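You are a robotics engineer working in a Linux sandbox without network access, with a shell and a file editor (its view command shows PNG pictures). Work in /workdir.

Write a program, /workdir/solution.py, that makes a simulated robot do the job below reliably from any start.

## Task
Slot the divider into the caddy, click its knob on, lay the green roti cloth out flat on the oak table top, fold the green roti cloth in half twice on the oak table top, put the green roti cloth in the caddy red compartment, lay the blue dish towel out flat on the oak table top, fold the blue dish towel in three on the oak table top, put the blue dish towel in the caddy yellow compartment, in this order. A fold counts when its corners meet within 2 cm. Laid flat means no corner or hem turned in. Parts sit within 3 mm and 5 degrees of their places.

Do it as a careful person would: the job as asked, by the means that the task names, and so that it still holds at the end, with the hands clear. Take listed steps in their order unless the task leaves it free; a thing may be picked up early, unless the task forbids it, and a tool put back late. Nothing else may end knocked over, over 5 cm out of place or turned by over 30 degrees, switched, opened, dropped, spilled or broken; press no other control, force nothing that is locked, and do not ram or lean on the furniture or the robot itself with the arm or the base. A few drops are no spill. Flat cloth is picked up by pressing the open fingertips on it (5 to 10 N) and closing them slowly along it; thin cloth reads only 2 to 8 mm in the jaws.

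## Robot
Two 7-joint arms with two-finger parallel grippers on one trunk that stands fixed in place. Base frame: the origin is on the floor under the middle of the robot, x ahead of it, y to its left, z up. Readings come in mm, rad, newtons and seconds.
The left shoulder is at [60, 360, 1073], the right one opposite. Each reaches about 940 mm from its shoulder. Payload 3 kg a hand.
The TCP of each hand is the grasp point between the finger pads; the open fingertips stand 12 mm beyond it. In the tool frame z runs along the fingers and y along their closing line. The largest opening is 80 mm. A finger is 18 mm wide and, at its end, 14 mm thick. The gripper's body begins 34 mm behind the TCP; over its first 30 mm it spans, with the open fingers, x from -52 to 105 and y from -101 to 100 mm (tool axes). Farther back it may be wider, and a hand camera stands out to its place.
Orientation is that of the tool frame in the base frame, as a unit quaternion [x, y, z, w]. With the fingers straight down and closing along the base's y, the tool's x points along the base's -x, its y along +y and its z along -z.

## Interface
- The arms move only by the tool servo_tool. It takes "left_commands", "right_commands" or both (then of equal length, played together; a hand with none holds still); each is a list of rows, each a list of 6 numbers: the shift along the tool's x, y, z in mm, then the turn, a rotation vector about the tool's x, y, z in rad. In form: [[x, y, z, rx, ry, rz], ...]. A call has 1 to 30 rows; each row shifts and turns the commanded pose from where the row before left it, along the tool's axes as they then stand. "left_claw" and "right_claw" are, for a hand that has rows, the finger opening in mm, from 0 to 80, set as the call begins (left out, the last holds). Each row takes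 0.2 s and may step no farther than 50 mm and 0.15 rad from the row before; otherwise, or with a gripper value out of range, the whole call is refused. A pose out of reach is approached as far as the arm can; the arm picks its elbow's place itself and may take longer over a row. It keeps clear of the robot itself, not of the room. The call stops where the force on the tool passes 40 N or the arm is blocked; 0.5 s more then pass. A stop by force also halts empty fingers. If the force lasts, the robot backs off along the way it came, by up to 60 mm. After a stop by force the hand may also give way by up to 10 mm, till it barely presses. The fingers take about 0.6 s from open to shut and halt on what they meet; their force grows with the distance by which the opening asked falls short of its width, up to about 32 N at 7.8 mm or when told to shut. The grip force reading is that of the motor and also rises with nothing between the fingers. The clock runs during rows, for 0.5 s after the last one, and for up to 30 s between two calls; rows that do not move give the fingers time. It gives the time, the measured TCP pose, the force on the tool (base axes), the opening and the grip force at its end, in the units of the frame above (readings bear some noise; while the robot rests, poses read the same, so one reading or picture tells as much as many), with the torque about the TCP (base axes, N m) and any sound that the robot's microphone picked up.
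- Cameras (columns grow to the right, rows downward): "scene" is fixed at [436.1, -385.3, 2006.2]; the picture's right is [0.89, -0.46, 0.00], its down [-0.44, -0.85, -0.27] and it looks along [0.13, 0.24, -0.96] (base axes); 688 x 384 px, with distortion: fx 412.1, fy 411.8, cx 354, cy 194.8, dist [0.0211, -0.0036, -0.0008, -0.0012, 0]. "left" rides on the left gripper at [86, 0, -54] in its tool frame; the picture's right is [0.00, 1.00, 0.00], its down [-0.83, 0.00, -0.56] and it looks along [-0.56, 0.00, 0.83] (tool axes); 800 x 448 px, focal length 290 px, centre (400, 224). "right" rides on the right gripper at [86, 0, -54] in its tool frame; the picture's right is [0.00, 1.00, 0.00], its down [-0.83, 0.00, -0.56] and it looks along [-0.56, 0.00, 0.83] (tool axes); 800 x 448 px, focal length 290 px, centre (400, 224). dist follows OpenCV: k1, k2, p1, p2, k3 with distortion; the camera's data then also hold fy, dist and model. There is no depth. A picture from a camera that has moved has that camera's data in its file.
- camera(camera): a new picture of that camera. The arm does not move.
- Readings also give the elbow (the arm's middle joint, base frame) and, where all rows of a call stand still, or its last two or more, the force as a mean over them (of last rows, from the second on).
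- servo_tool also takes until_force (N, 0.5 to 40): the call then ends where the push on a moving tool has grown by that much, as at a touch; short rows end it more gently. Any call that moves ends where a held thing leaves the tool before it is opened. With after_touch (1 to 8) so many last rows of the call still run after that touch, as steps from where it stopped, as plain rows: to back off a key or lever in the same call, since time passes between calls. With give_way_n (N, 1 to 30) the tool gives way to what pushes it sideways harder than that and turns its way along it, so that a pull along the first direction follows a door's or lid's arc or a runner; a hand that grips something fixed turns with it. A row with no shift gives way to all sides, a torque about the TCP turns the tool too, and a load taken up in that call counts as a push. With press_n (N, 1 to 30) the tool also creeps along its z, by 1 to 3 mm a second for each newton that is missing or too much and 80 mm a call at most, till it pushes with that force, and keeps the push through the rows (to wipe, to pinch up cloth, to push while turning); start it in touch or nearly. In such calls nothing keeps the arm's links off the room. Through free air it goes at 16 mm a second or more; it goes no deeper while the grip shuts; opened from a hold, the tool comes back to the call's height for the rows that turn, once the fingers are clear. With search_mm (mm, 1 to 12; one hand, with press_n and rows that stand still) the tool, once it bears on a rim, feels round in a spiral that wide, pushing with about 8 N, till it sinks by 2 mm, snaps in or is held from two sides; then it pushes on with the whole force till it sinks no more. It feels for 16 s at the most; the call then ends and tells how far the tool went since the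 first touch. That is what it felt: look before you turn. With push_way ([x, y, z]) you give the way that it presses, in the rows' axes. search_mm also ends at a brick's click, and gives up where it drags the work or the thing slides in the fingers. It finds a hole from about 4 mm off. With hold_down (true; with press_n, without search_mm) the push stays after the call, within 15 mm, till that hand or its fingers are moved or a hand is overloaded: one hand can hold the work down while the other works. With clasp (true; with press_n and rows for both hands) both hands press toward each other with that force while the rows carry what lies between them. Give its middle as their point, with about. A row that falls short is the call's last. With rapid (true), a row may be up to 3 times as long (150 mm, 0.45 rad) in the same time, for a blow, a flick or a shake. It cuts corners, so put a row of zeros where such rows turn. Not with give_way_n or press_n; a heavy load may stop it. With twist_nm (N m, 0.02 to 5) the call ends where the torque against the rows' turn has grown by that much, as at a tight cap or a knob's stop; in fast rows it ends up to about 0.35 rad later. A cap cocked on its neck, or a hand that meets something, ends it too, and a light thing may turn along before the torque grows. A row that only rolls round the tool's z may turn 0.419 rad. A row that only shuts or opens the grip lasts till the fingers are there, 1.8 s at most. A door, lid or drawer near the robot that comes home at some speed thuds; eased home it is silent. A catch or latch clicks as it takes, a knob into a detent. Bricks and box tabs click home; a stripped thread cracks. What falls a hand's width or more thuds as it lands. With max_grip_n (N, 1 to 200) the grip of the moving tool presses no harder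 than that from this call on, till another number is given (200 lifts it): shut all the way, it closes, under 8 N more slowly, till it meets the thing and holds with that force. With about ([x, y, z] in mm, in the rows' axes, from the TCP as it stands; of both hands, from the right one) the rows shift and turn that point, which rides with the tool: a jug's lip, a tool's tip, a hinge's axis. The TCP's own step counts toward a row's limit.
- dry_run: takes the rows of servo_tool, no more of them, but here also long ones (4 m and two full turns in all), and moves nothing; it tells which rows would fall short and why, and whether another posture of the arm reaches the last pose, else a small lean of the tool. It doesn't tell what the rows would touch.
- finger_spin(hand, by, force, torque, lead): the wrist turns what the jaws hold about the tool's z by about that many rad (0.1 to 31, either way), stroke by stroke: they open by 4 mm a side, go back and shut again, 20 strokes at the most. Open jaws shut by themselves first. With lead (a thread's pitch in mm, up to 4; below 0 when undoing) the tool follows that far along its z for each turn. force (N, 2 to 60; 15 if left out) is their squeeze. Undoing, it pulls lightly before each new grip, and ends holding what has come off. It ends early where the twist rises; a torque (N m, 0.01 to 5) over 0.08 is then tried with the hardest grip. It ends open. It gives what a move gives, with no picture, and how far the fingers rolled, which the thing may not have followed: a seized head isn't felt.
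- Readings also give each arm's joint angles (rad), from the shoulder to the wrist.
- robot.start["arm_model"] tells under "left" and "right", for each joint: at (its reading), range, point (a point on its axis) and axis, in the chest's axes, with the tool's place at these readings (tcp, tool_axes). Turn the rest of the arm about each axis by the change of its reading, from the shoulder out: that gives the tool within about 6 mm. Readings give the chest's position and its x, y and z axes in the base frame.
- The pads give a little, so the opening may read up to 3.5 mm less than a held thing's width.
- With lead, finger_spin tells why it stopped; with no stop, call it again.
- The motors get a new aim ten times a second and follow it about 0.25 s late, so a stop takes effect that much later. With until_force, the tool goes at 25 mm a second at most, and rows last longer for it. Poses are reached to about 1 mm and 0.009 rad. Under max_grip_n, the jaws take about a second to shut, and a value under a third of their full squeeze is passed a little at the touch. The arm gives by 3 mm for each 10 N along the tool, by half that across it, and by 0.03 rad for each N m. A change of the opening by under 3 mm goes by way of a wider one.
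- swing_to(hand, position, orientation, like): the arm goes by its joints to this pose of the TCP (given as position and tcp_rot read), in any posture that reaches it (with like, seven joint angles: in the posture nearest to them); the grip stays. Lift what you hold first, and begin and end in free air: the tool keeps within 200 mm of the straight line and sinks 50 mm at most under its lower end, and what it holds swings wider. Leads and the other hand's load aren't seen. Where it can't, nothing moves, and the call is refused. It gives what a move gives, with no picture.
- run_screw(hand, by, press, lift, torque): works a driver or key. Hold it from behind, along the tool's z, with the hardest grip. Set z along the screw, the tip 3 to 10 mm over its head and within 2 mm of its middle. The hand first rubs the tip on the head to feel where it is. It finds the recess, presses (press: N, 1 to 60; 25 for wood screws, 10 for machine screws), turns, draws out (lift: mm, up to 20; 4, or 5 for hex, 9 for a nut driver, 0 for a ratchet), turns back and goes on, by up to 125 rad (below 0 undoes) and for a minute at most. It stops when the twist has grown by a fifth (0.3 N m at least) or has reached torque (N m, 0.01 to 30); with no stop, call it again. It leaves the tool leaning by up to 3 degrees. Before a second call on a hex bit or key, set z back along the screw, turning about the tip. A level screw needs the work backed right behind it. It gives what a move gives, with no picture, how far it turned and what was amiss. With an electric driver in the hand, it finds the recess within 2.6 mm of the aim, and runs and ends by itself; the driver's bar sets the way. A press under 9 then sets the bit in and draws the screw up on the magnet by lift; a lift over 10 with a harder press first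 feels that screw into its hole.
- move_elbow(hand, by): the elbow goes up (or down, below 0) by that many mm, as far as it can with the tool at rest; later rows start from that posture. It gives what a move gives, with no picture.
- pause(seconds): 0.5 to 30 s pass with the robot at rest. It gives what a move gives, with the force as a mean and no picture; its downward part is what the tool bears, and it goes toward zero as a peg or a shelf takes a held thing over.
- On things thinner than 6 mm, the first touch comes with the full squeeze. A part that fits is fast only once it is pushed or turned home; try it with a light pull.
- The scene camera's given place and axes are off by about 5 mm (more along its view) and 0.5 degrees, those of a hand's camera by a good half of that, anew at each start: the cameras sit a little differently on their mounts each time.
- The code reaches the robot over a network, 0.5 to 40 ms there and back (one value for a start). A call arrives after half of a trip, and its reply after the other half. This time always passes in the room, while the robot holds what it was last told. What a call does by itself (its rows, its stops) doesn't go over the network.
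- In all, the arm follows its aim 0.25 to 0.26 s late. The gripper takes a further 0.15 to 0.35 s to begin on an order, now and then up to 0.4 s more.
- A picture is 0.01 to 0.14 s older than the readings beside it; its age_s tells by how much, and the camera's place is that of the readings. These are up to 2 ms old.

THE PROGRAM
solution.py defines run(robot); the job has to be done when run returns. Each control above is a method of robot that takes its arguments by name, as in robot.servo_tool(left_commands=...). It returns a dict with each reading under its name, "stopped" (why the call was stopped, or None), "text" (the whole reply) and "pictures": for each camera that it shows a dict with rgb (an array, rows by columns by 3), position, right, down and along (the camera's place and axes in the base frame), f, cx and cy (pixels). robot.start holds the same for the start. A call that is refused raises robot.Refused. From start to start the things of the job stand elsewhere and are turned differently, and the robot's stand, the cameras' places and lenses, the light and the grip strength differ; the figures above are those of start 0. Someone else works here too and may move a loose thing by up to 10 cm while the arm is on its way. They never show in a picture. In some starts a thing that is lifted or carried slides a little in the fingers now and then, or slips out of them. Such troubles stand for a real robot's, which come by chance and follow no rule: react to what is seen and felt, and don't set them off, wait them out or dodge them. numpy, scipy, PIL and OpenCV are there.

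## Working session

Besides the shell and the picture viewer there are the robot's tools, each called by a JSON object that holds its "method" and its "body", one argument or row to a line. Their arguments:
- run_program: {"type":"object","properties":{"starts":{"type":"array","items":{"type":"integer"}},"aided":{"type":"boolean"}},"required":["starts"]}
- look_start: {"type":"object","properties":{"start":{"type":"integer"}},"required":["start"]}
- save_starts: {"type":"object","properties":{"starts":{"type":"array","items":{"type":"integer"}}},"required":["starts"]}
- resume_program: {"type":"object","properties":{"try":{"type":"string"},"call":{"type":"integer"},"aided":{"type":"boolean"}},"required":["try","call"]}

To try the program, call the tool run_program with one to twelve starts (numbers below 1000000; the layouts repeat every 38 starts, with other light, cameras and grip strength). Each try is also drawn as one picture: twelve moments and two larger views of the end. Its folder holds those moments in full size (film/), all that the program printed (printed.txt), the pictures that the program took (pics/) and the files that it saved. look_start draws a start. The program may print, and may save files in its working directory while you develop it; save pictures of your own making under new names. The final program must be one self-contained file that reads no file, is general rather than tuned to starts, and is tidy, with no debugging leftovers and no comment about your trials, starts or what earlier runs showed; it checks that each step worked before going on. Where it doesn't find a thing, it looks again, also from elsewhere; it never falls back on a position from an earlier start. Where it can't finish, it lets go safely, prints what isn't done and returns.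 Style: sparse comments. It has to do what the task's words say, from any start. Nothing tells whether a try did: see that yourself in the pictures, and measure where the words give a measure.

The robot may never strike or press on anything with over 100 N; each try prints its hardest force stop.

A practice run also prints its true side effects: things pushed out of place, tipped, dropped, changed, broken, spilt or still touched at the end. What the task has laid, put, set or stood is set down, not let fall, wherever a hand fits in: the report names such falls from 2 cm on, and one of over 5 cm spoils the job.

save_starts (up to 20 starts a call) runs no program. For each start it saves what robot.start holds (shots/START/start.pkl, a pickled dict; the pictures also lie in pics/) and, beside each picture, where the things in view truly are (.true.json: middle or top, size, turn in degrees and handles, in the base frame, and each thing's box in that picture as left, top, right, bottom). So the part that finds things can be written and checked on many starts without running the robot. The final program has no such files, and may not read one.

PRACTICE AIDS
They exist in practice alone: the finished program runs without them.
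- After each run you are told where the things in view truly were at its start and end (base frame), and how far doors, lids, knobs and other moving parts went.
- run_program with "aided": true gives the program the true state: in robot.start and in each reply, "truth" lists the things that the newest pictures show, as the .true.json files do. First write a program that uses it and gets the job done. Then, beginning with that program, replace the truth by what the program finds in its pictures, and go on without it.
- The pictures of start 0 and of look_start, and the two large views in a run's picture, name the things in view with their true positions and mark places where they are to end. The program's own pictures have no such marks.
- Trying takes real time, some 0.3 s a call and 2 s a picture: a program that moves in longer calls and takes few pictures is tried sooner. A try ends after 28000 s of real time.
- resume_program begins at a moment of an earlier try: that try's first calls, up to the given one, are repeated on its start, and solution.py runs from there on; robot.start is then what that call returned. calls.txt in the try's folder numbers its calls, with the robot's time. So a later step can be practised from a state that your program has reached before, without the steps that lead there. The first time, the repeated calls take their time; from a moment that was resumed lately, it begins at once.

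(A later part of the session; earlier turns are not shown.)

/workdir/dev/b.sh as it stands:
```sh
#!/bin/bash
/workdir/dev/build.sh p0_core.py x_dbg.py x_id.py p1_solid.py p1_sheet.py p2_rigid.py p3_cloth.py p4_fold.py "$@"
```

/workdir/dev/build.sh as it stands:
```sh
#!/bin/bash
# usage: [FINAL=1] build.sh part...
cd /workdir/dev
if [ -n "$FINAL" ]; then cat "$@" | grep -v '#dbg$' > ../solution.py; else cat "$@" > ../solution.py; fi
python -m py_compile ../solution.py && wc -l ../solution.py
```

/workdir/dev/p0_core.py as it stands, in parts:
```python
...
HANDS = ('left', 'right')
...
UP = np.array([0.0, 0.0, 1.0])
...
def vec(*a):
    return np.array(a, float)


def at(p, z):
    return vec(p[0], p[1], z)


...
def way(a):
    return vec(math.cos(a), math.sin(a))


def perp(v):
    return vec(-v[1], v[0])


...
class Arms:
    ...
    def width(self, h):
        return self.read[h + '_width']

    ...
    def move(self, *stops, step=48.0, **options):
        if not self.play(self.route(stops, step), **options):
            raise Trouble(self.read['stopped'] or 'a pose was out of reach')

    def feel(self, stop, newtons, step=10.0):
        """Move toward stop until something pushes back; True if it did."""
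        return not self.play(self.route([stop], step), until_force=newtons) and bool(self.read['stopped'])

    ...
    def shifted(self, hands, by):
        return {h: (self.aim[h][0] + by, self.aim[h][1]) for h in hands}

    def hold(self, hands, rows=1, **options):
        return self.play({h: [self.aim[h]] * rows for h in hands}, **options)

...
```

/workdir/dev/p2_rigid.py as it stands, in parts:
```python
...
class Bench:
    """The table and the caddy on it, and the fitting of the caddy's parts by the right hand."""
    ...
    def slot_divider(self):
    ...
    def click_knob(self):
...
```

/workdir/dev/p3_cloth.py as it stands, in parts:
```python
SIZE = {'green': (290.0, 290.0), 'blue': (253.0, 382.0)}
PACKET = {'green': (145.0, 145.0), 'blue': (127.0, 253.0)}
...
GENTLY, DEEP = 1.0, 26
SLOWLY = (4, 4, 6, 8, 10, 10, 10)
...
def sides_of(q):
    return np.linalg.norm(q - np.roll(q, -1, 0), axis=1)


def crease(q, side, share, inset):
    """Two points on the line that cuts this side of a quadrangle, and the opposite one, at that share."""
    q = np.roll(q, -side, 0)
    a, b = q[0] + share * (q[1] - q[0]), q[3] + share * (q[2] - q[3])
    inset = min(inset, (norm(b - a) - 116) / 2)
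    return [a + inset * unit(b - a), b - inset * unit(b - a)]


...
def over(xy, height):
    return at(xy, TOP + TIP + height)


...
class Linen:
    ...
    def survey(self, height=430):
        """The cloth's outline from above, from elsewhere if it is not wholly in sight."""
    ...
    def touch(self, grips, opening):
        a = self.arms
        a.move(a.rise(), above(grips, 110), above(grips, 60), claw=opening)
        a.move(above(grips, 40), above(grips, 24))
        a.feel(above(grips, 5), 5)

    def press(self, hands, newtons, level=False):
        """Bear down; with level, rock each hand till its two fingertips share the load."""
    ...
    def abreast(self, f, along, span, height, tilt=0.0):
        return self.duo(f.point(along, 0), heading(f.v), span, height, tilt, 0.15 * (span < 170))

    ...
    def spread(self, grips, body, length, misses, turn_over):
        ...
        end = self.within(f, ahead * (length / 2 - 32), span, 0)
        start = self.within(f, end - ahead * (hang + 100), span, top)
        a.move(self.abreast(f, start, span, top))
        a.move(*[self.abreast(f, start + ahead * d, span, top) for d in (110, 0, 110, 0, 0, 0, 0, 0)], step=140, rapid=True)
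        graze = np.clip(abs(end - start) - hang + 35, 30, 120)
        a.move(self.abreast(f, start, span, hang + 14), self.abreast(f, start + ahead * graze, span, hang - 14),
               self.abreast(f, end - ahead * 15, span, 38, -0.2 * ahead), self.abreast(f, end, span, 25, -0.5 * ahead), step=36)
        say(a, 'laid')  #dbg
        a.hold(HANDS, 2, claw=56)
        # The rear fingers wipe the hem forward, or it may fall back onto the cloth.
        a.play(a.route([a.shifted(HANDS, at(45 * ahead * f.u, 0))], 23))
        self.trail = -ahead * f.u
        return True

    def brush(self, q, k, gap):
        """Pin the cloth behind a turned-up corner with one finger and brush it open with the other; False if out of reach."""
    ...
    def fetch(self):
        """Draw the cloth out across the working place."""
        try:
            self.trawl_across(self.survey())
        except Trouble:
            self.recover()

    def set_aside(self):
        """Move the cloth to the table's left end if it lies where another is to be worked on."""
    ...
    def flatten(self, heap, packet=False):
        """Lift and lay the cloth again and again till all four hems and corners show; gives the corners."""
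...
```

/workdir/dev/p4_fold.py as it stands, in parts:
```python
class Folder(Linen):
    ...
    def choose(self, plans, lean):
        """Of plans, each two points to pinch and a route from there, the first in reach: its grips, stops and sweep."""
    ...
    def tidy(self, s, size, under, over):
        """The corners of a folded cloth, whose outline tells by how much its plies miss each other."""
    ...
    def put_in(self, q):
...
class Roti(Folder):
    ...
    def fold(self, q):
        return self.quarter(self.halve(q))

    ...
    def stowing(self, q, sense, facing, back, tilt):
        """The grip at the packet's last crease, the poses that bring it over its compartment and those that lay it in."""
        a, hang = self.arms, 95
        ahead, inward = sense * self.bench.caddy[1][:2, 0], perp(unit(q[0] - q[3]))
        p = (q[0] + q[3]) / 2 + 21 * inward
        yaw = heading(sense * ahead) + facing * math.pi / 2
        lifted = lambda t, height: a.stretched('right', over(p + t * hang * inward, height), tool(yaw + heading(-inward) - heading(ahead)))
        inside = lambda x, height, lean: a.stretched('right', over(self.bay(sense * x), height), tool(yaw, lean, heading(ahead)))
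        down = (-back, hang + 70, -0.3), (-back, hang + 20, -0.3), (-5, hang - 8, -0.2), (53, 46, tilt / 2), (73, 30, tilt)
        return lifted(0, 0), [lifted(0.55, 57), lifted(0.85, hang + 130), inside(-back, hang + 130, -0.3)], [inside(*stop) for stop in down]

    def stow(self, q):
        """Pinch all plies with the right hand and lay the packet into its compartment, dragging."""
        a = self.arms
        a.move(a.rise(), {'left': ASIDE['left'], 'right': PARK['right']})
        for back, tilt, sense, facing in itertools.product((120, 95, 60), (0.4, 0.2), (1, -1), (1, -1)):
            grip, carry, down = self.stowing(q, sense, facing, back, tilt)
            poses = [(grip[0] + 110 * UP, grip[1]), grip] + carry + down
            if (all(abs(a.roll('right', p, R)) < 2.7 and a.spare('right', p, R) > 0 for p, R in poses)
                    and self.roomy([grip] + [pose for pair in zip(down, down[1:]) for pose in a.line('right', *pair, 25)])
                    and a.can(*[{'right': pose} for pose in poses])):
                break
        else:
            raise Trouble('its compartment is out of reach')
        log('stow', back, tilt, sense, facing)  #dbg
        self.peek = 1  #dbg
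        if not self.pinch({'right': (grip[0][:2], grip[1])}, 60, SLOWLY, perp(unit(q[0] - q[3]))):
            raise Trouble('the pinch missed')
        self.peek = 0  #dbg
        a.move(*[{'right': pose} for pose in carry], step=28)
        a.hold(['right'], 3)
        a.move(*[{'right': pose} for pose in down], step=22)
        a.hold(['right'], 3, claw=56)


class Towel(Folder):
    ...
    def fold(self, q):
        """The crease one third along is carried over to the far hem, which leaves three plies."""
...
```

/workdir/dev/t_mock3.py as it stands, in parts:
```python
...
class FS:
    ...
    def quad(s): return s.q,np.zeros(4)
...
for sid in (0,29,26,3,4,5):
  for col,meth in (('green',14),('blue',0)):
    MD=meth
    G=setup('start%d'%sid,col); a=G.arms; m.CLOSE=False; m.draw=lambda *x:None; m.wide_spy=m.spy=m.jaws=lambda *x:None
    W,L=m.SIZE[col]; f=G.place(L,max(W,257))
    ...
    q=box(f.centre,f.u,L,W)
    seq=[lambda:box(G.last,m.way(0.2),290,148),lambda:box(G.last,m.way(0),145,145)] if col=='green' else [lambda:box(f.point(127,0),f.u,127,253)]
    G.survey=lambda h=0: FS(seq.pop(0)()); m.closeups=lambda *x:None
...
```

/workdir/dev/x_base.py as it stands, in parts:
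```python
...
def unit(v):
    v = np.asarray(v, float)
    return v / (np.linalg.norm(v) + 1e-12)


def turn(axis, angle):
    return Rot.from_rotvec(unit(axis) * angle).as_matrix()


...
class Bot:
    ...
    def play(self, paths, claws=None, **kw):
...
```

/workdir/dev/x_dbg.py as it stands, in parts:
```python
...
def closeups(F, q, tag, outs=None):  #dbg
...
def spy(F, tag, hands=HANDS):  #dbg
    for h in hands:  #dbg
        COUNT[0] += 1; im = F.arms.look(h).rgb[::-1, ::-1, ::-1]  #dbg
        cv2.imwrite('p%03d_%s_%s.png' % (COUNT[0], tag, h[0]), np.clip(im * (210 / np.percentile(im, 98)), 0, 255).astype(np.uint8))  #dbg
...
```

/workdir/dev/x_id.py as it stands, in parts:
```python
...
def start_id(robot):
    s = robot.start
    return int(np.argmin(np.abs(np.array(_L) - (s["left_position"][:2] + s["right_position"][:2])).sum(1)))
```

View /workdir/view/a.png

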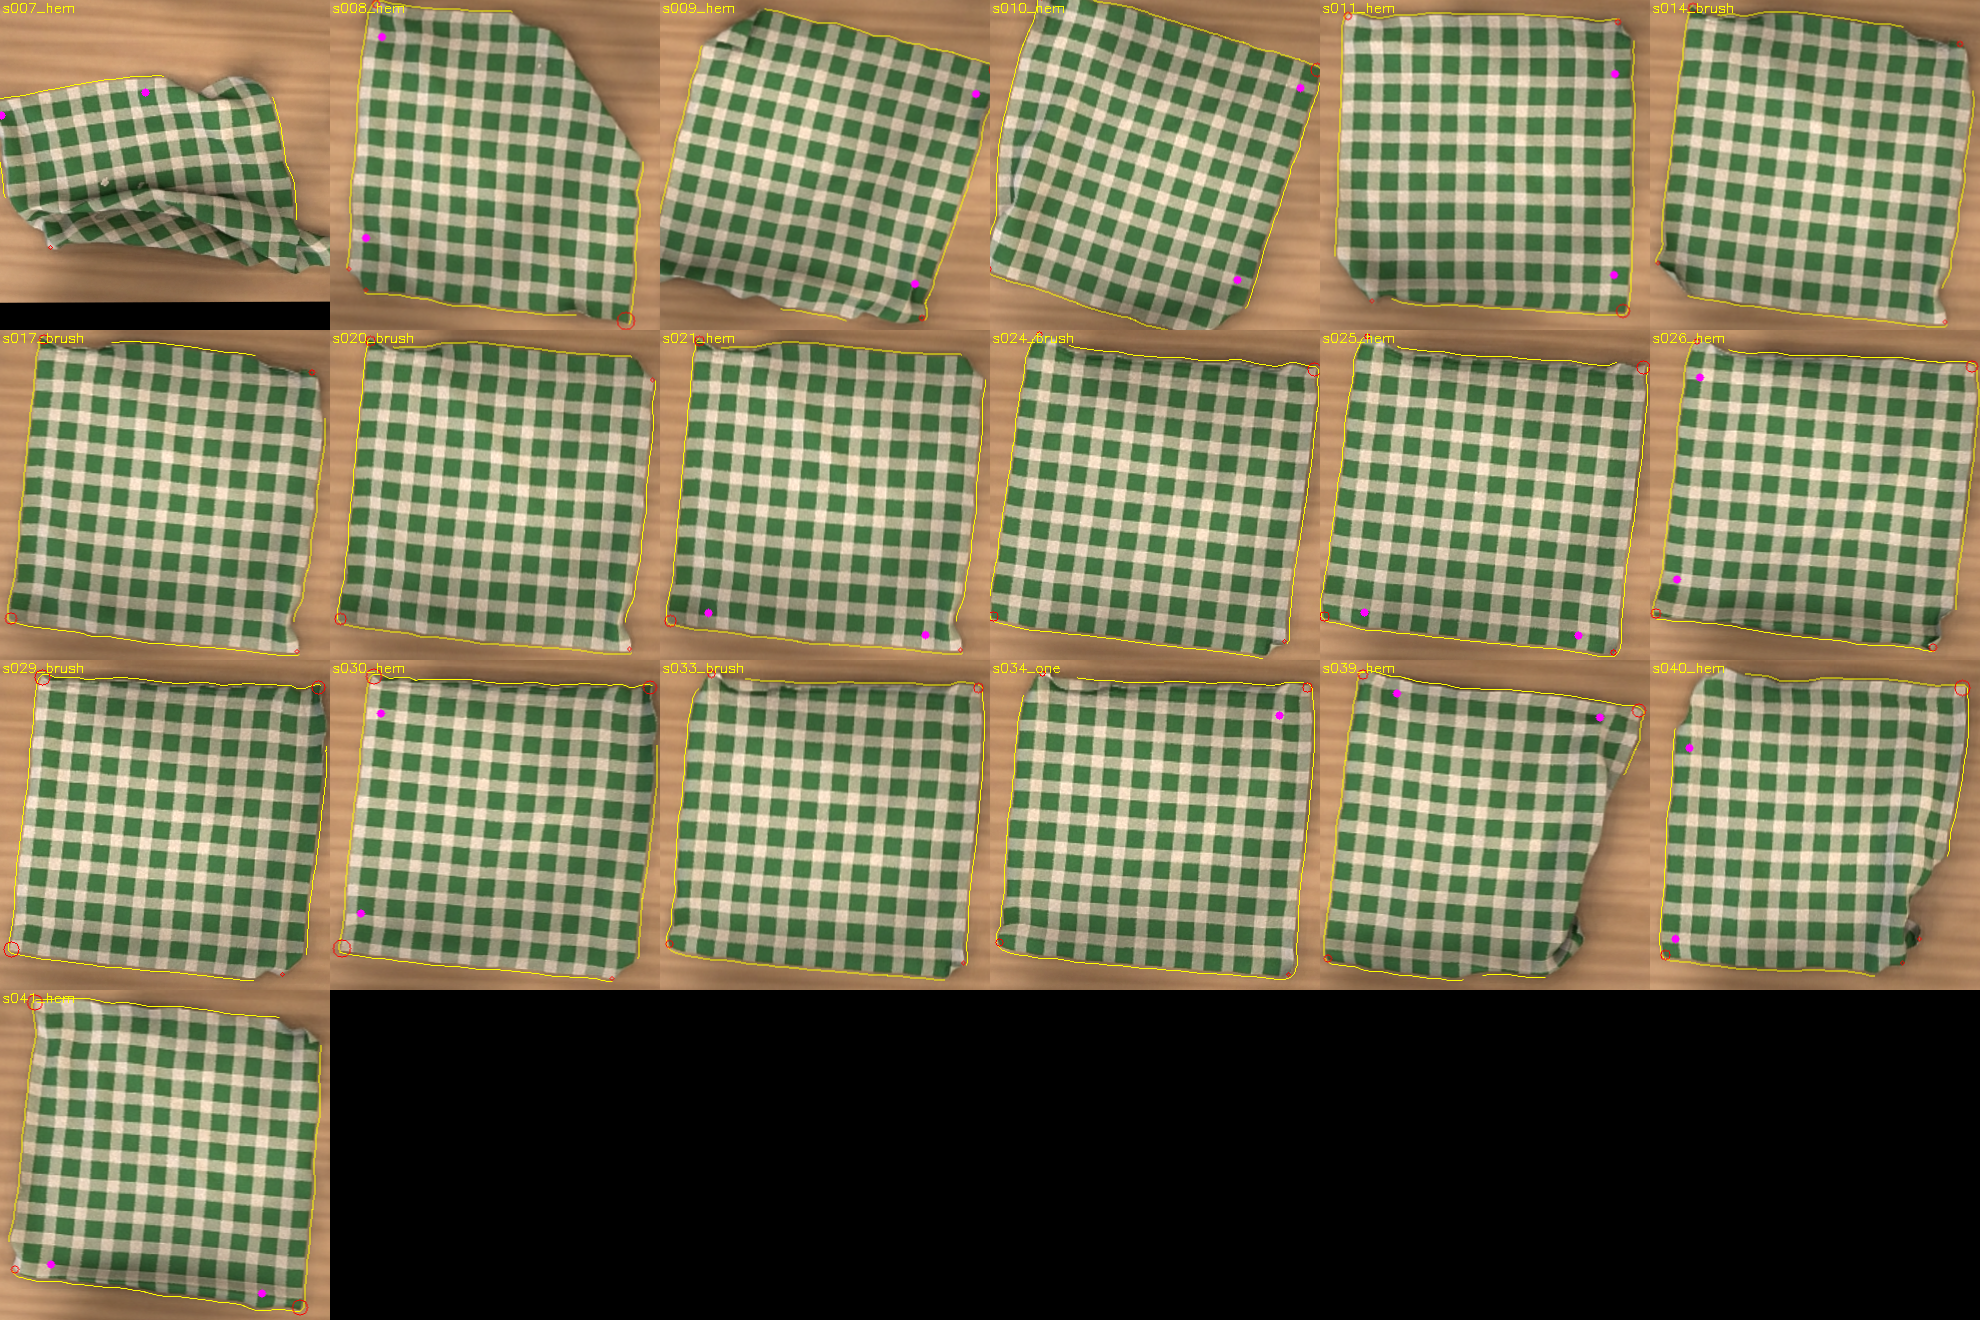

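View /workdir/view/b.png

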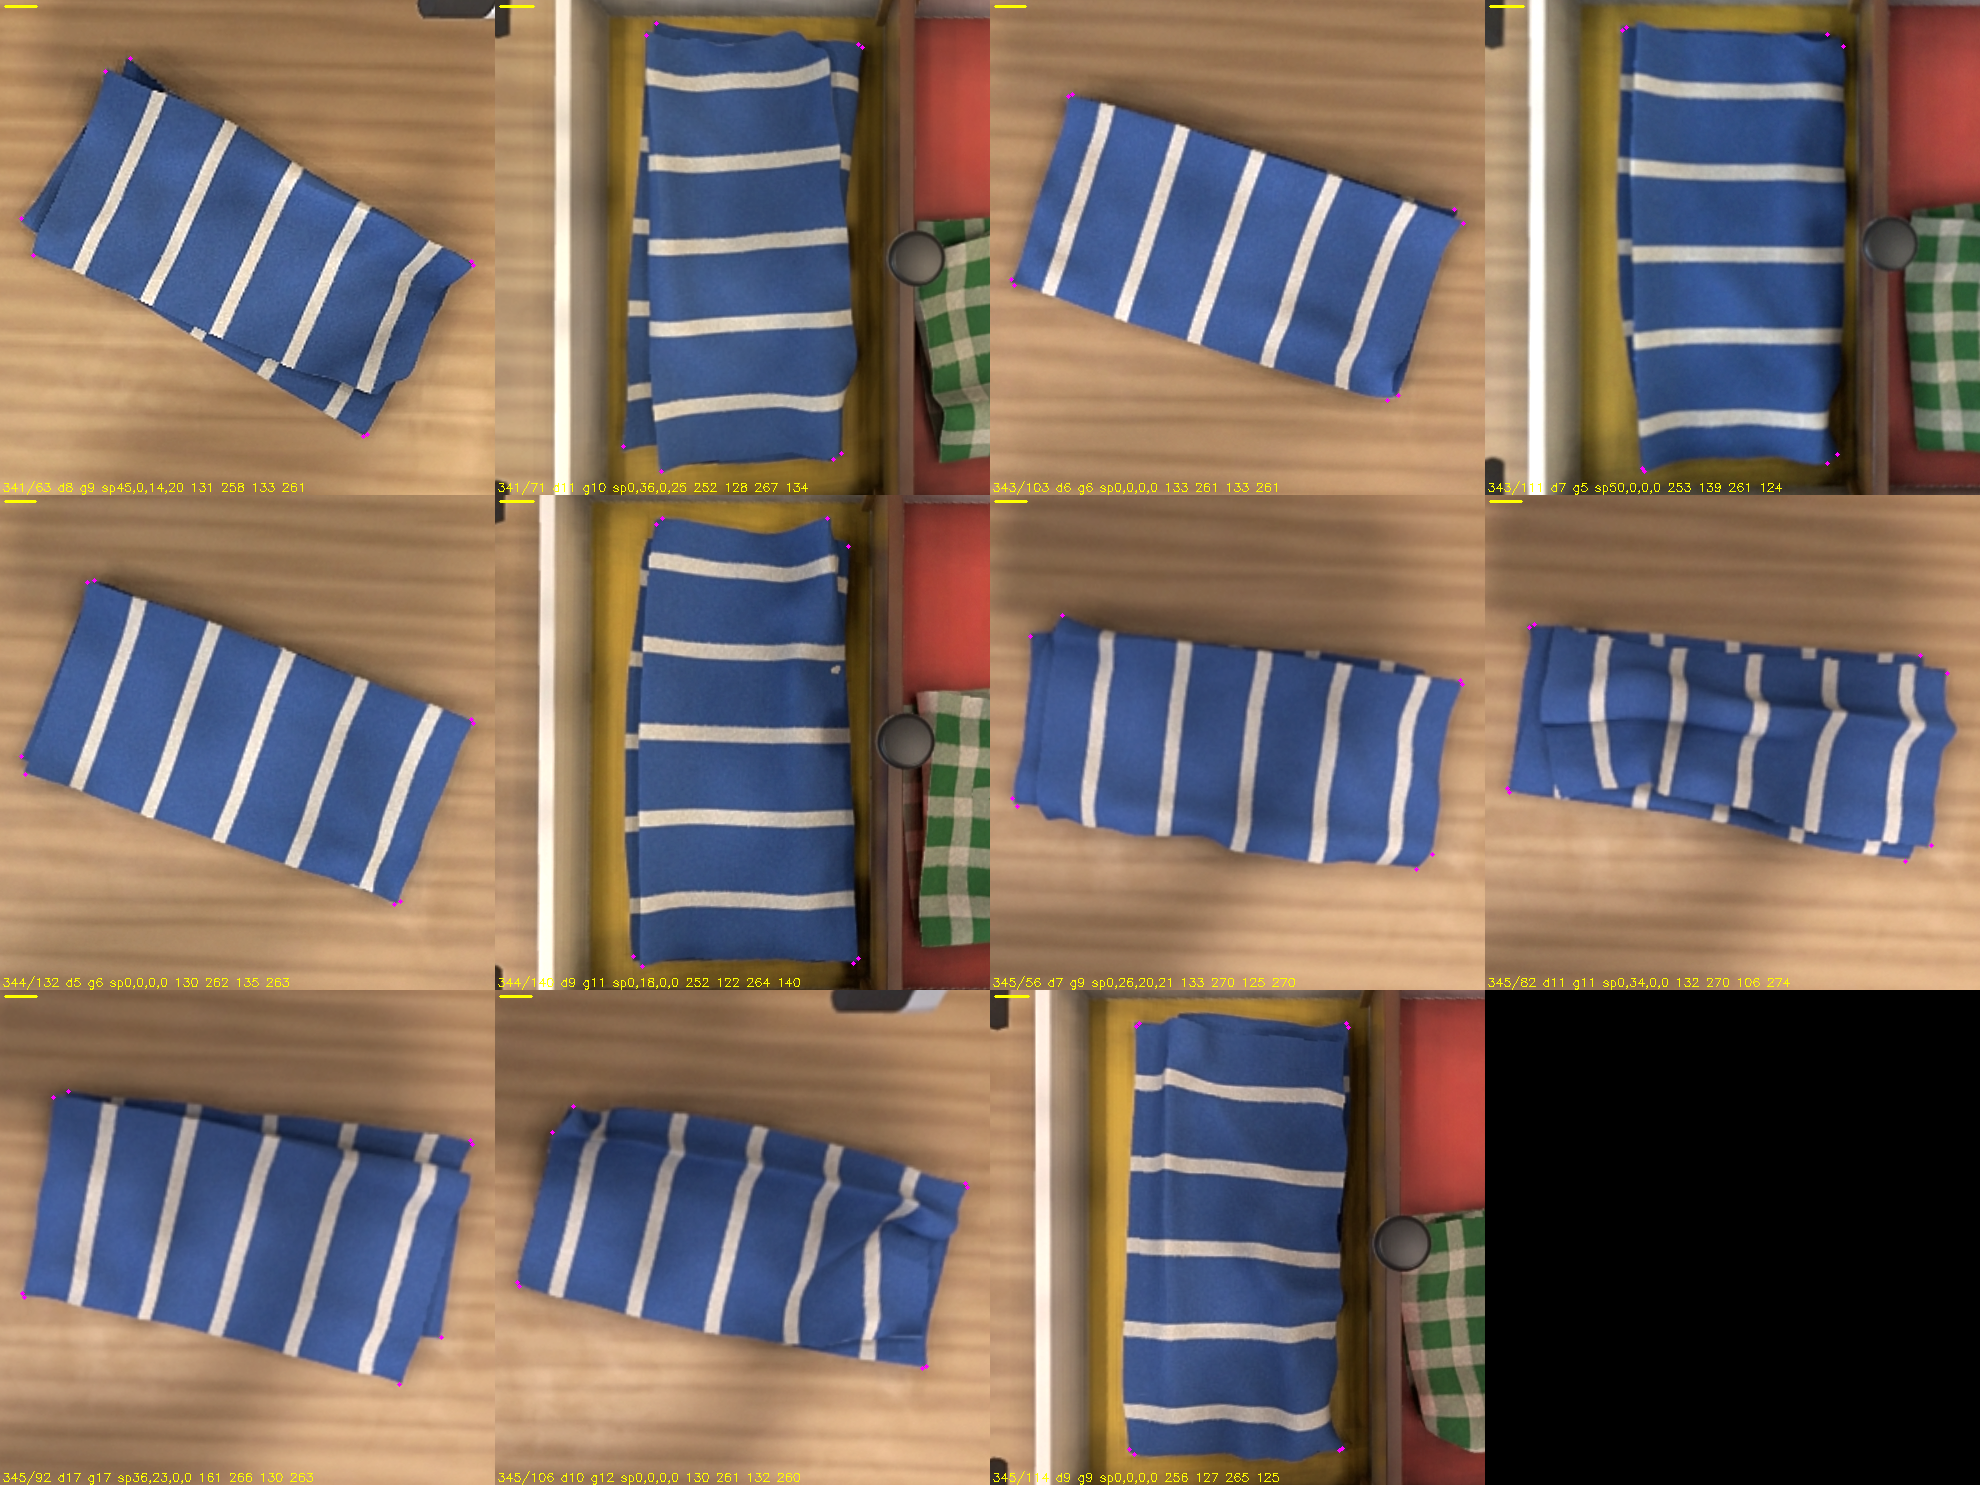

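```bash
cd /workdir; cp dev/p3_cloth.py dev/old_p3_v048.py; cp dev/p4_fold.py dev/old_p4_v048.py
python - <<'E'
p='/workdir/dev/p3_cloth.py'; s=open(p).read()
s=s.replace("""        a.hold(HANDS, 2, claw=56)
        # The rear fingers wipe the hem forward, or it may fall back onto the cloth.
        a.play(a.route([a.shifted(HANDS, at(45 * ahead * f.u, 0))], 23))
""","""        a.hold(HANDS, 2, claw=56)
        # The rear fingers wipe the hem forward, or it may fall back onto the cloth.
        if turn_over:
            a.play(a.route([self.abreast(f, end + ahead * x, span, z) for x, z in ((5, 20), (5, 8), (25, 5), (70, 5))], 16), claw=80)
        else:
            a.play(a.route([a.shifted(HANDS, at(45 * ahead * f.u, 0))], 23))
""")
open(p,'w').write(s)
E
cat > dev/x_p.py <<'E'


PATIENCE = 330
class Lab(Roti):
    def flaws(self, s):
        short, blunt = Roti.flaws(self, s)
        return short - 4, blunt - 4 * (blunt < 14)

    def bite(self, grips, V):
        a, O = self.arms, 43.5
        self.touch(grips, O)
        self.press(grips, 8, level=True)
        a.move(a.shifted(['right'], (12 + 10 * (V == 2)) * UP))
        lead = 16 if V < 2 else 30
        for closed in (4, 8, 16, 30)[:3 + (V == 2)]:
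            a.hold(['left'], claw=O - closed, press_n=8)
        if V == 2:
            a.hold(['left'], 2, claw=GENTLY, press_n=8)
            p, R = a.aim['left']
            out = at(unit(grips['left'][0] - grips['right'][0]), 0)
            a.move({'left': (p + 16 * UP - 3 * out, turn(np.cross(UP, out), 0.15) @ R)}, step=10)
        a.feel(a.shifted(['right'], -(12 + 10 * (V == 2)) * UP), 5)
        hands = ['right'] if V == 2 else HANDS
        self.press(hands, 8, level=True)
        spy(self, 'V%d_a' % V)
        for closed in (4, 8, 14, 22, 32):
            a.hold(hands, claw={h: O - closed for h in hands if h == 'right' or closed > lead}, press_n=8)
            if closed == 14: spy(self, 'V%d_b' % V, ['right'])
        a.hold(hands, 3, claw=GENTLY, press_n=8)
        spy(self, 'V%d_c' % V, ['right'])
        print('V%d w' % V, *[a.width(h) for h in HANDS], end=' ')

    def quarter(self, q):
        a, end = self.arms, vec(max(450, self.edge + 45), self.border + 70)
        for k, share in enumerate((0.3, 0.7, 0.5)):
            V = (self.n + k) % 3
            hang = (SIZE[self.colour][0] - 40) / 2
            down = (250, hang + 35), (250, hang + 14), (120, hang - 20), (45, 30), (30, 14)
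            route = lambda centre, angle: [(centre, angle, hang + 35, 0)] + [(end + (x, 0), math.pi / 2, z, 0) for x, z in down]
            ends = sorted(crease(q, int(sides_of(q)[1] > sides_of(q)[0]), share, 0), key=lambda p: p[1])
            u = unit(ends[1] - ends[0])
            ends = [ends[0] + (5, 21, 16)[V] * u, ends[1] - 8 * u]
            try:
                grips, stops, sweep = self.choose([(ends, route)], 0.1 if V == 0 else 0.03)
            except Trouble:
                print('reach', end=' '); continue
            self.bite(grips, V)
            if k < 2:
                if V == 2: a.move({'left': (over(grips['left'][0], 5), grips['left'][1])}, step=10)
                self.press(HANDS, 6)
                a.hold(HANDS, 4, claw=50, press_n=6)
                q = self.survey(370).quad()[0]
                print(np.int32(sides_of(q)), end=' ')
        a.move(*sweep(stops[:3]), step=26)
        a.hold(HANDS, 3)
        a.move(*sweep(stops[2:]), step=26)
        a.hold(HANDS, 3, claw=70)
        self.last = end + (72, 0)
        s = self.survey(280)
        closeups(self, s.quad()[0], 'quarter', [vec(-1, 0), perp(way(0.2))])
        return self.tidy(s, PACKET[self.colour], 12, 13)


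def run(robot):
    arms = Arms(robot)
    bench = Bench(arms)
    bench.survey(); bench.slot_divider(); bench.click_knob()
    roti, towel = Lab(bench), Towel(bench)
    roti.n = start_id(robot)
    roti.fetch(); towel.set_aside()
    try:
        roti.slack = 14
        roti.put_in(roti.fold(roti.flatten(False)))
    except Trouble as e:
        print(e)
E
python - <<'E'
p='/workdir/dev/p4_fold.py'; s=open(p).read()
s=s.replace("a, hang = self.arms, 95\n","a, hang = self.arms, 109\n").replace("p = (q[0] + q[3]) / 2 + 21 * inward","p = (q[0] + q[3]) / 2 + 14 * inward")
s=s.replace("(53, 46, tilt / 2), (73, 30, tilt)","(64, 46, tilt / 2), (85, 30, tilt)")
s=s.replace("grip[1])}, 60, SLOWLY, perp","grip[1])}, 46, SLOWLY[:5], perp")
open(p,'w').write(s)
E
dev/b.sh x_p.py; sed -e "s/G=setup('start%d'%sid,col); a=G.arms/G=setup('start%d'%sid,col); G.__class__=m.Lab; G.n=sid; a=G.arms/; s/(('green',14),('blue',0))/(('green',14),)/; s/seq=\[lambda:box(G.last,m.way(0.2),290,148),/seq=[lambda:box(G.last,m.way(0.2),290,148)]*3+[/" dev/t_mock3.py > dev/t_mock5.py; timeout 300 python dev/t_mock5.py 2>&1 | tail
```

```text
1763 ../solution.py
0 green 14 [680. -50.] ok  [0. 0.] | 
29 green 14 [780.   0.] ok  [0. 0.] | 
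26 green 14 [580. -50.] ok  [0. 0.] | 
3 green 14 [730. -50.] ok  [0. 0.] | 
4 green 14 [630.   0.] ok  [0. 0.] | 
5 green 14 [630.   0.] ok  [0. 0.] | 
```

{"method": "run_program", "body": {
  "starts": [341,343,344,345,346,347,348,333]
}}

```text
start 341: the program ran to its end; ended at 377 s after 233 calls; force stops 0; side effects: none; picture: runs/049_start341/film.png
truly, at the start (base frame, mm): caddy divider middle [708.0, -230.0, 767.0], turned -7.0 degrees; divider knob middle [679.0, 71.0, 742.0], turned 130.0 degrees; green roti cloth middle [449.0, 327.0, 745.0]; oak table top top [630.0, 0.0, 730.0], turned -90.0 degrees; caddy red compartment top [480.0, -417.0, 736.0], turned -90.0 degrees; blue dish towel middle [697.0, 285.0, 747.0]; divider holder middle [708.0, -230.0, 741.0], turned -97.0 degrees; linen caddy middle [480.0, -328.0, 755.0], turned -90.0 degrees
truly, at the end (base frame, mm): caddy divider middle [481.0, -320.0, 767.0], turned -90.0 degrees; divider knob middle [481.0, -320.0, 799.0], turned 85.0 degrees; green roti cloth middle [548.0, 85.0, 735.0]; oak table top top [630.0, 0.0, 730.0], turned -90.0 degrees; caddy red compartment top [480.0, -417.0, 736.0], turned -90.0 degrees; blue dish towel middle [652.0, 463.0, 740.0]; caddy yellow compartment top [480.0, -230.0, 736.0], turned -90.0 degrees; linen caddy middle [480.0, -327.0, 755.0], turned -90.0 degrees; divider holder middle [708.0, -230.0, 741.0], turned -97.0 degrees
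AGAIN RETRY onel onel | 31 hem | 54 hem | 81 d8 g2 s14 w 2.0 1.9 (5 5 L285 o24,-2 s25) relax [ 288 139 297 151 d8 s0 ] V1 w 2.1 2.0 [282 139 295 152] V2 w 1.7 2.5 [294 137 275 162] V0 w 7.6 2.3 [ 125 224 230 151 d32 s0 ] its corners do not meet (outline 125, 224, 230, 151 mm)

start 343: the program ran to its end; ended at 335 s after 181 calls; force stops 0; side effects: roti cloth is still touched; picture: runs/049_start343/film.png
truly, at the start (base frame, mm): caddy divider middle [833.0, -291.0, 767.0], turned -5.0 degrees; divider knob middle [762.0, 3.0, 742.0], turned 132.0 degrees; green roti cloth middle [528.0, 319.0, 747.0]; oak table top top [680.0, -50.0, 730.0], turned -90.0 degrees; caddy red compartment top [530.0, -467.0, 736.0], turned -90.0 degrees; blue dish towel middle [829.0, 236.0, 747.0]; caddy yellow compartment top [530.0, -280.0, 736.0], turned -90.0 degrees; linen caddy middle [530.0, -378.0, 755.0], turned -90.0 degrees; divider holder middle [833.0, -291.0, 741.0], turned -95.0 degrees; turmeric cup middle [625.0, 625.0, 753.0], turned -90.0 degrees; chilli cup middle [540.0, 625.0, 753.0], turned -90.0 degrees
truly, at the end (base frame, mm): caddy divider middle [530.0, -370.0, 767.0], turned -90.0 degrees; divider knob middle [530.0, -370.0, 799.0], turned 104.0 degrees; green roti cloth middle [609.0, 88.0, 732.0]; oak table top top [680.0, -50.0, 730.0], turned -90.0 degrees; caddy red compartment top [530.0, -468.0, 736.0], turned -90.0 degrees; blue dish towel middle [643.0, 413.0, 738.0]; caddy yellow compartment top [530.0, -281.0, 736.0], turned -90.0 degrees; chilli cup middle [540.0, 625.0, 753.0], turned -90.0 degrees; turmeric cup middle [625.0, 625.0, 753.0], turned -90.0 degrees; divider holder middle [834.0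, -291.0, 741.0], turned -95.0 degrees; nigella cup middle [540.0, 705.0, 753.0], turned -90.0 degrees; sumac cup middle [625.0, 705.0, 753.0], turned -90.0 degrees; saffron cup middle [710.0, 625.0, 753.0], turned -90.0 degrees; cumin cup middle [710.0, 705.0, 753.0], turned -90.0 degrees; linen caddy middle [530.0, -378.0, 755.0], turned -90.0 degrees
onel onel | 22 next | 26 next relax | 67 hem | 82 d21 g20 s8 hemX | 82 d21 g21 s2 BRUSH | 83 d16 g21 s1 BRUSH it would not lie flat

start 344: the program ran to its end; ended at 274 s after 166 calls; force stops 0; side effects: none; picture: runs/049_start344/film.png
truly, at the start (base frame, mm): caddy divider middle [735.0, -348.0, 767.0], turned -2.0 degrees; divider knob middle [766.0, -163.0, 742.0], turned -95.0 degrees; green roti cloth middle [489.0, 326.0, 748.0]; oak table top top [680.0, -50.0, 730.0], turned -90.0 degrees; caddy red compartment top [530.0, -467.0, 736.0], turned -90.0 degrees; blue dish towel middle [746.0, 284.0, 749.0]; caddy yellow compartment top [530.0, -280.0, 736.0], turned -90.0 degrees
truly, at the end (base frame, mm): caddy divider middle [531.0, -369.0, 767.0], turned -90.0 degrees; divider knob middle [531.0, -369.0, 799.0], turned -103.0 degrees; green roti cloth middle [550.0, 104.0, 733.0]; oak table top top [680.0, -50.0, 730.0], turned -90.0 degrees; caddy red compartment top [530.0, -467.0, 736.0], turned -90.0 degrees; blue dish towel middle [657.0, 432.0, 738.0]; caddy yellow compartment top [530.0, -280.0, 736.0], turned -90.0 degrees; linen caddy middle [530.0, -377.0, 755.0], turned -90.0 degrees
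AGAIN onel onel | 37 skew | 50 hem | 83 d4 g3 s11 w 10.0 2.3 MISS [ 274 280 283 296 ] w 2.0 2.6 (4 13 L291 o-13,-3 s-14) [ 290 144 293 137 d9 s31 ] stopped in row 14 (left hand): the arm was blocked (arm near the other arm); the commanded pose is now the measured one

start 345: the program ran to its end; ended at 467 s after 278 calls; force stops 0; side effects: none; picture: runs/049_start345/film.png
truly, at the start (base frame, mm): caddy divider middle [825.0, -290.0, 767.0], turned 1.0 degrees; divider knob middle [891.0, -233.0, 742.0], turned -30.0 degrees; green roti cloth middle [514.0, 340.0, 749.0]; oak table top top [730.0, -50.0, 730.0], turned -90.0 degrees; caddy red compartment top [580.0, -467.0, 736.0], turned -90.0 degrees; blue dish towel middle [775.0, 154.0, 747.0]; caddy yellow compartment top [580.0, -280.0, 736.0], turned -90.0 degrees; linen caddy middle [580.0, -378.0, 755.0], turned -90.0 degrees
truly, at the end (base frame, mm): caddy divider middle [577.0, -370.0, 767.0], turned -90.0 degrees; divider knob middle [577.0, -370.0, 799.0], turned -38.0 degrees; green roti cloth middle [559.0, 14.0, 735.0]; oak table top top [730.0, -50.0, 730.0], turned -90.0 degrees; caddy red compartment top [577.0, -468.0, 736.0], turned -90.0 degrees; blue dish towel middle [705.0, 403.0, 741.0]; caddy yellow compartment top [576.0, -281.0, 736.0], turned -90.0 degrees; linen caddy middle [576.0, -378.0, 755.0], turned -90.0 degrees; divider holder middle [825.0, -290.0, 741.0], turned -89.0 degrees
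RETRY RETRY RETRY RETRY onel onel | 33 next | 62 hem | 81 d19 g21 s9 hemX relax | 81 d29 g37 s7 hemX | 84 d5 g7 s2 w 1.7 1.9 (5 6 L288 o-29,-17 s-8) [ 290 145 292 138 d5 s0 ] V0 w 3.9 2.1 [287 143 291 144] V1 w 3.9 2.5 [288 142 275 149] V2 w 2.0 2.0 [ 148 181 170 136 d20 s0 ] its corners do not meet (outline 148, 181, 170, 136 mm)

start 346: the program ran to its end; ended at 438 s after 255 calls; force stops 0; side effects: none; picture: runs/049_start346/film.png
truly, at the start (base frame, mm): caddy divider middle [688.0, -251.0, 767.0], turned 4.0 degrees; divider knob middle [891.0, -215.0, 742.0], turned 141.0 degrees; green roti cloth middle [405.0, 388.0, 747.0]; oak table top top [630.0, 0.0, 730.0], turned -90.0 degrees; caddy red compartment top [480.0, -417.0, 736.0], turned -90.0 degrees; blue dish towel middle [793.0, 269.0, 747.0]; caddy yellow compartment top [480.0, -230.0, 736.0], turned -90.0 degrees; linen caddy middle [480.0, -328.0, 755.0], turned -90.0 degrees
truly, at the end (base frame, mm): caddy divider middle [479.0, -321.0, 767.0], turned -90.0 degrees; divider knob middle [479.0, -321.0, 799.0], turned 132.0 degrees; green roti cloth middle [557.0, 72.0, 739.0]; oak table top top [630.0, 0.0, 730.0], turned -90.0 degrees; caddy red compartment top [480.0, -418.0, 736.0], turned -90.0 degrees; blue dish towel middle [657.0, 465.0, 742.0]; caddy yellow compartment top [480.0, -231.0, 736.0], turned -90.0 degrees; linen caddy middle [480.0, -329.0, 755.0], turned -90.0 degrees; divider holder middle [688.0, -251.0, 741.0], turned -87.0 degrees
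onel onel | 31 next | 56 hem | 81 d16 g21 s14 hemX | 84 d6 g6 s8 w 1.9 2.0 (9 5 L291 o-33,5 s-30) [ 292 145 291 146 d2 s0 ] V2 w 2.1 2.6 [291 148 289 142] V0 w 2.5 1.7 [292 145 281 146] V1 w 3.1 2.6 [ 151 166 154 142 d15 s50 ] its corners do not meet (outline 151, 166, 154, 142 mm)

start 347: the program ran to its end; ended at 494 s after 279 calls; force stops 0; side effects: none; picture: runs/049_start347/film.png
truly, at the start (base frame, mm): caddy divider middle [713.0, -208.0, 767.0], turned 4.0 degrees; divider knob middle [868.0, -226.0, 742.0], turned 97.0 degrees; green roti cloth middle [453.0, 317.0, 751.0]; oak table top top [630.0, 0.0, 730.0], turned -90.0 degrees; caddy red compartment top [480.0, -417.0, 736.0], turned -90.0 degrees; blue dish towel middle [770.0, 308.0, 749.0]; caddy yellow compartment top [480.0, -230.0, 736.0], turned -90.0 degrees; linen caddy middle [480.0, -328.0, 755.0], turned -90.0 degrees
truly, at the end (base frame, mm): caddy divider middle [479.0, -320.0, 767.0], turned -90.0 degrees; divider knob middle [479.0, -320.0, 799.0], turned 88.0 degrees; green roti cloth middle [427.0, -414.0, 742.0]; oak table top top [630.0, 0.0, 730.0], turned -90.0 degrees; caddy red compartment top [480.0, -418.0, 736.0], turned -90.0 degrees; blue dish towel middle [682.0, 493.0, 744.0]; caddy yellow compartment top [480.0, -231.0, 736.0], turned -90.0 degrees; linen caddy middle [480.0, -328.0, 755.0], turned -90.0 degrees; chilli cup middle [490.0, 675.0, 753.0], turned -90.0 degrees; turmeric cup middle [575.0, 675.0, 753.0], turned -90.0 degrees; saffron cup middle [660.0, 675.0, 753.0], turned -90.0 degrees; divider holder middle [713.0, -208.0, 741.0], turned -86.0 degrees; sumac cup middle [575.0, 755.0, 753.0], turned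 -90.0 degrees; cumin cup middle [660.0, 755.0, 753.0], turned -90.0 degrees
onel onel | 26 onel | 27 next | 47 hem | 82 d16 g19 s9 hemX | 82 d5 g6 s9 w 2.5 1.9 (11 15 L292 o10,-26 s38) [ 300 144 285 147 d9 s36 ] V0 w 2.8 1.7 [285 145 293 145] V1 w 3.8 2.6 [288 141 284 149] V2 w 2.0 4.0 [ 160 160 144 156 d13 s44 ] relax w 2.9 [ 159 142 149 153 d7 s31 ]

start 348: the program ran to its end; ended at 456 s after 263 calls; force stops 1, the hardest at 40 N; side effects: none; picture: runs/049_start348/film.png
truly, at the start (base frame, mm): caddy divider middle [795.0, -190.0, 767.0], turned 19.0 degrees; divider knob middle [576.0, -91.0, 742.0], turned 66.0 degrees; green roti cloth middle [467.0, 361.0, 747.0]; oak table top top [680.0, -50.0, 730.0], turned -90.0 degrees; caddy red compartment top [530.0, -467.0, 736.0], turned -90.0 degrees; blue dish towel middle [790.0, 174.0, 751.0]; caddy yellow compartment top [530.0, -280.0, 736.0], turned -90.0 degrees; linen caddy middle [530.0, -378.0, 755.0], turned -90.0 degrees
truly, at the end (base frame, mm): caddy divider middle [530.0, -369.0, 767.0], turned -90.0 degrees; divider knob middle [530.0, -369.0, 799.0], turned 39.0 degrees; green roti cloth middle [553.0, 33.0, 735.0]; oak table top top [680.0, -50.0, 730.0], turned -90.0 degrees; caddy red compartment top [530.0, -467.0, 736.0], turned -90.0 degrees; blue dish towel middle [705.0, 429.0, 740.0]; caddy yellow compartment top [530.0, -280.0, 736.0], turned -90.0 degrees; divider holder middle [795.0, -190.0, 741.0], turned -71.0 degrees; linen caddy middle [530.0, -377.0, 755.0], turned -90.0 degrees
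onel onel | 29 skew | 26 next | 36 hem | 69 hem | 82 d10 g8 s7 w 2.2 2.4 (12 8 L287 o-8,-17 s8) [ 293 146 292 145 d5 s0 ] V1 w 2.3 2.0 [292 146 285 143] V2 w 1.8 2.1 [294 143 281 142] V0 w 3.8 9.7 [ 178 173 146 144 d28 s64 ] its corners do not meet (outline 178, 173, 146, 144 mm)

start 333: the program ran to its end; ended at 450 s after 263 calls; force stops 0; side effects: none; picture: runs/049_start333/film.png
truly, at the start (base frame, mm): caddy divider middle [901.0, -134.0, 767.0], turned 22.0 degrees; divider knob middle [792.0, -43.0, 742.0], turned -105.0 degrees; green roti cloth middle [577.0, 400.0, 749.0]; oak table top top [780.0, 0.0, 730.0], turned -90.0 degrees; caddy red compartment top [630.0, -417.0, 736.0], turned -90.0 degrees; blue dish towel middle [860.0, 339.0, 747.0]; caddy yellow compartment top [630.0, -230.0, 736.0], turned -90.0 degrees; linen caddy middle [630.0, -328.0, 755.0], turned -90.0 degrees; chilli cup middle [640.0, 675.0, 753.0], turned -90.0 degrees
truly, at the end (base frame, mm): caddy divider middle [627.0, -322.0, 767.0], turned -90.0 degrees; divider knob middle [627.0, -322.0, 799.0], turned -128.0 degrees; green roti cloth middle [618.0, -405.0, 749.0]; oak table top top [780.0, 0.0, 730.0], turned -90.0 degrees; caddy red compartment top [628.0, -419.0, 736.0], turned -90.0 degrees; blue dish towel middle [721.0, 459.0, 742.0]; caddy yellow compartment top [628.0, -232.0, 736.0], turned -90.0 degrees; linen caddy middle [628.0, -329.0, 755.0], turned -90.0 degrees; chilli cup middle [640.0, 675.0, 753.0], turned -90.0 degrees; turmeric cup middle [725.0, 675.0, 753.0], turned -90.0 degrees; nigella cup middle [640.0, 755.0, 753.0], turned -90.0 degrees; divider holder middle [916.0, -126.0, 741.0], turned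 -67.0 degrees; sumac cup middle [725.0, 755.0, 753.0], turned -90.0 degrees
RETRY onel onel | 36 next | 46 hem | 81 d12 g7 s12 w 1.8 2.1 (4 6 L291 o-11,-20 s-7) [ 293 138 284 150 d6 s0 ] V2 w 2.1 3.5 [291 144 284 143] V0 w 3.2 2.4 [287 146 273 148] V1 w 3.1 2.0 relax [ 149 158 160 148 d11 s23 ] w 6.0 [ 148 207 141 180 d27 s56 ] its corners do not meet (outline 148, 207, 141, 180 mm)
```

```bash
cd /workdir
cat > dev/t_v.py <<'E'
import glob,cv2,numpy as np,sys,os
rows=[]
for V in '012':
  for f in sorted(glob.glob('/workdir/runs/049_*/p*_V%s_a_l.png'%V)):
    d,n=os.path.dirname(f),int(os.path.basename(f)[1:4]); g=lambda k:cv2.imread(glob.glob(d+'/p%03d_*'%(n+k))[0])
    im=np.hstack([g(0)[20:200,325:475],g(1)[0:180,295:505],g(2)[0:180,320:480],g(3)[0:180,360:440]])
    im=cv2.resize(im,None,fx=1.1,fy=1.1); im=(255*(im/255.)**0.75).astype(np.uint8)
    cv2.putText(im,'V%s %s/%d'%(V,d[-3:],n),(2,192),0,0.45,(0,255,255),1); rows.append(im)
N=len(rows)//3
cv2.imwrite('/workdir/view/a.png',np.hstack([np.vstack(rows[k*N:k*N+N]) for k in range(3)]))
E
python dev/t_v.py
```

```text
(no output)
```

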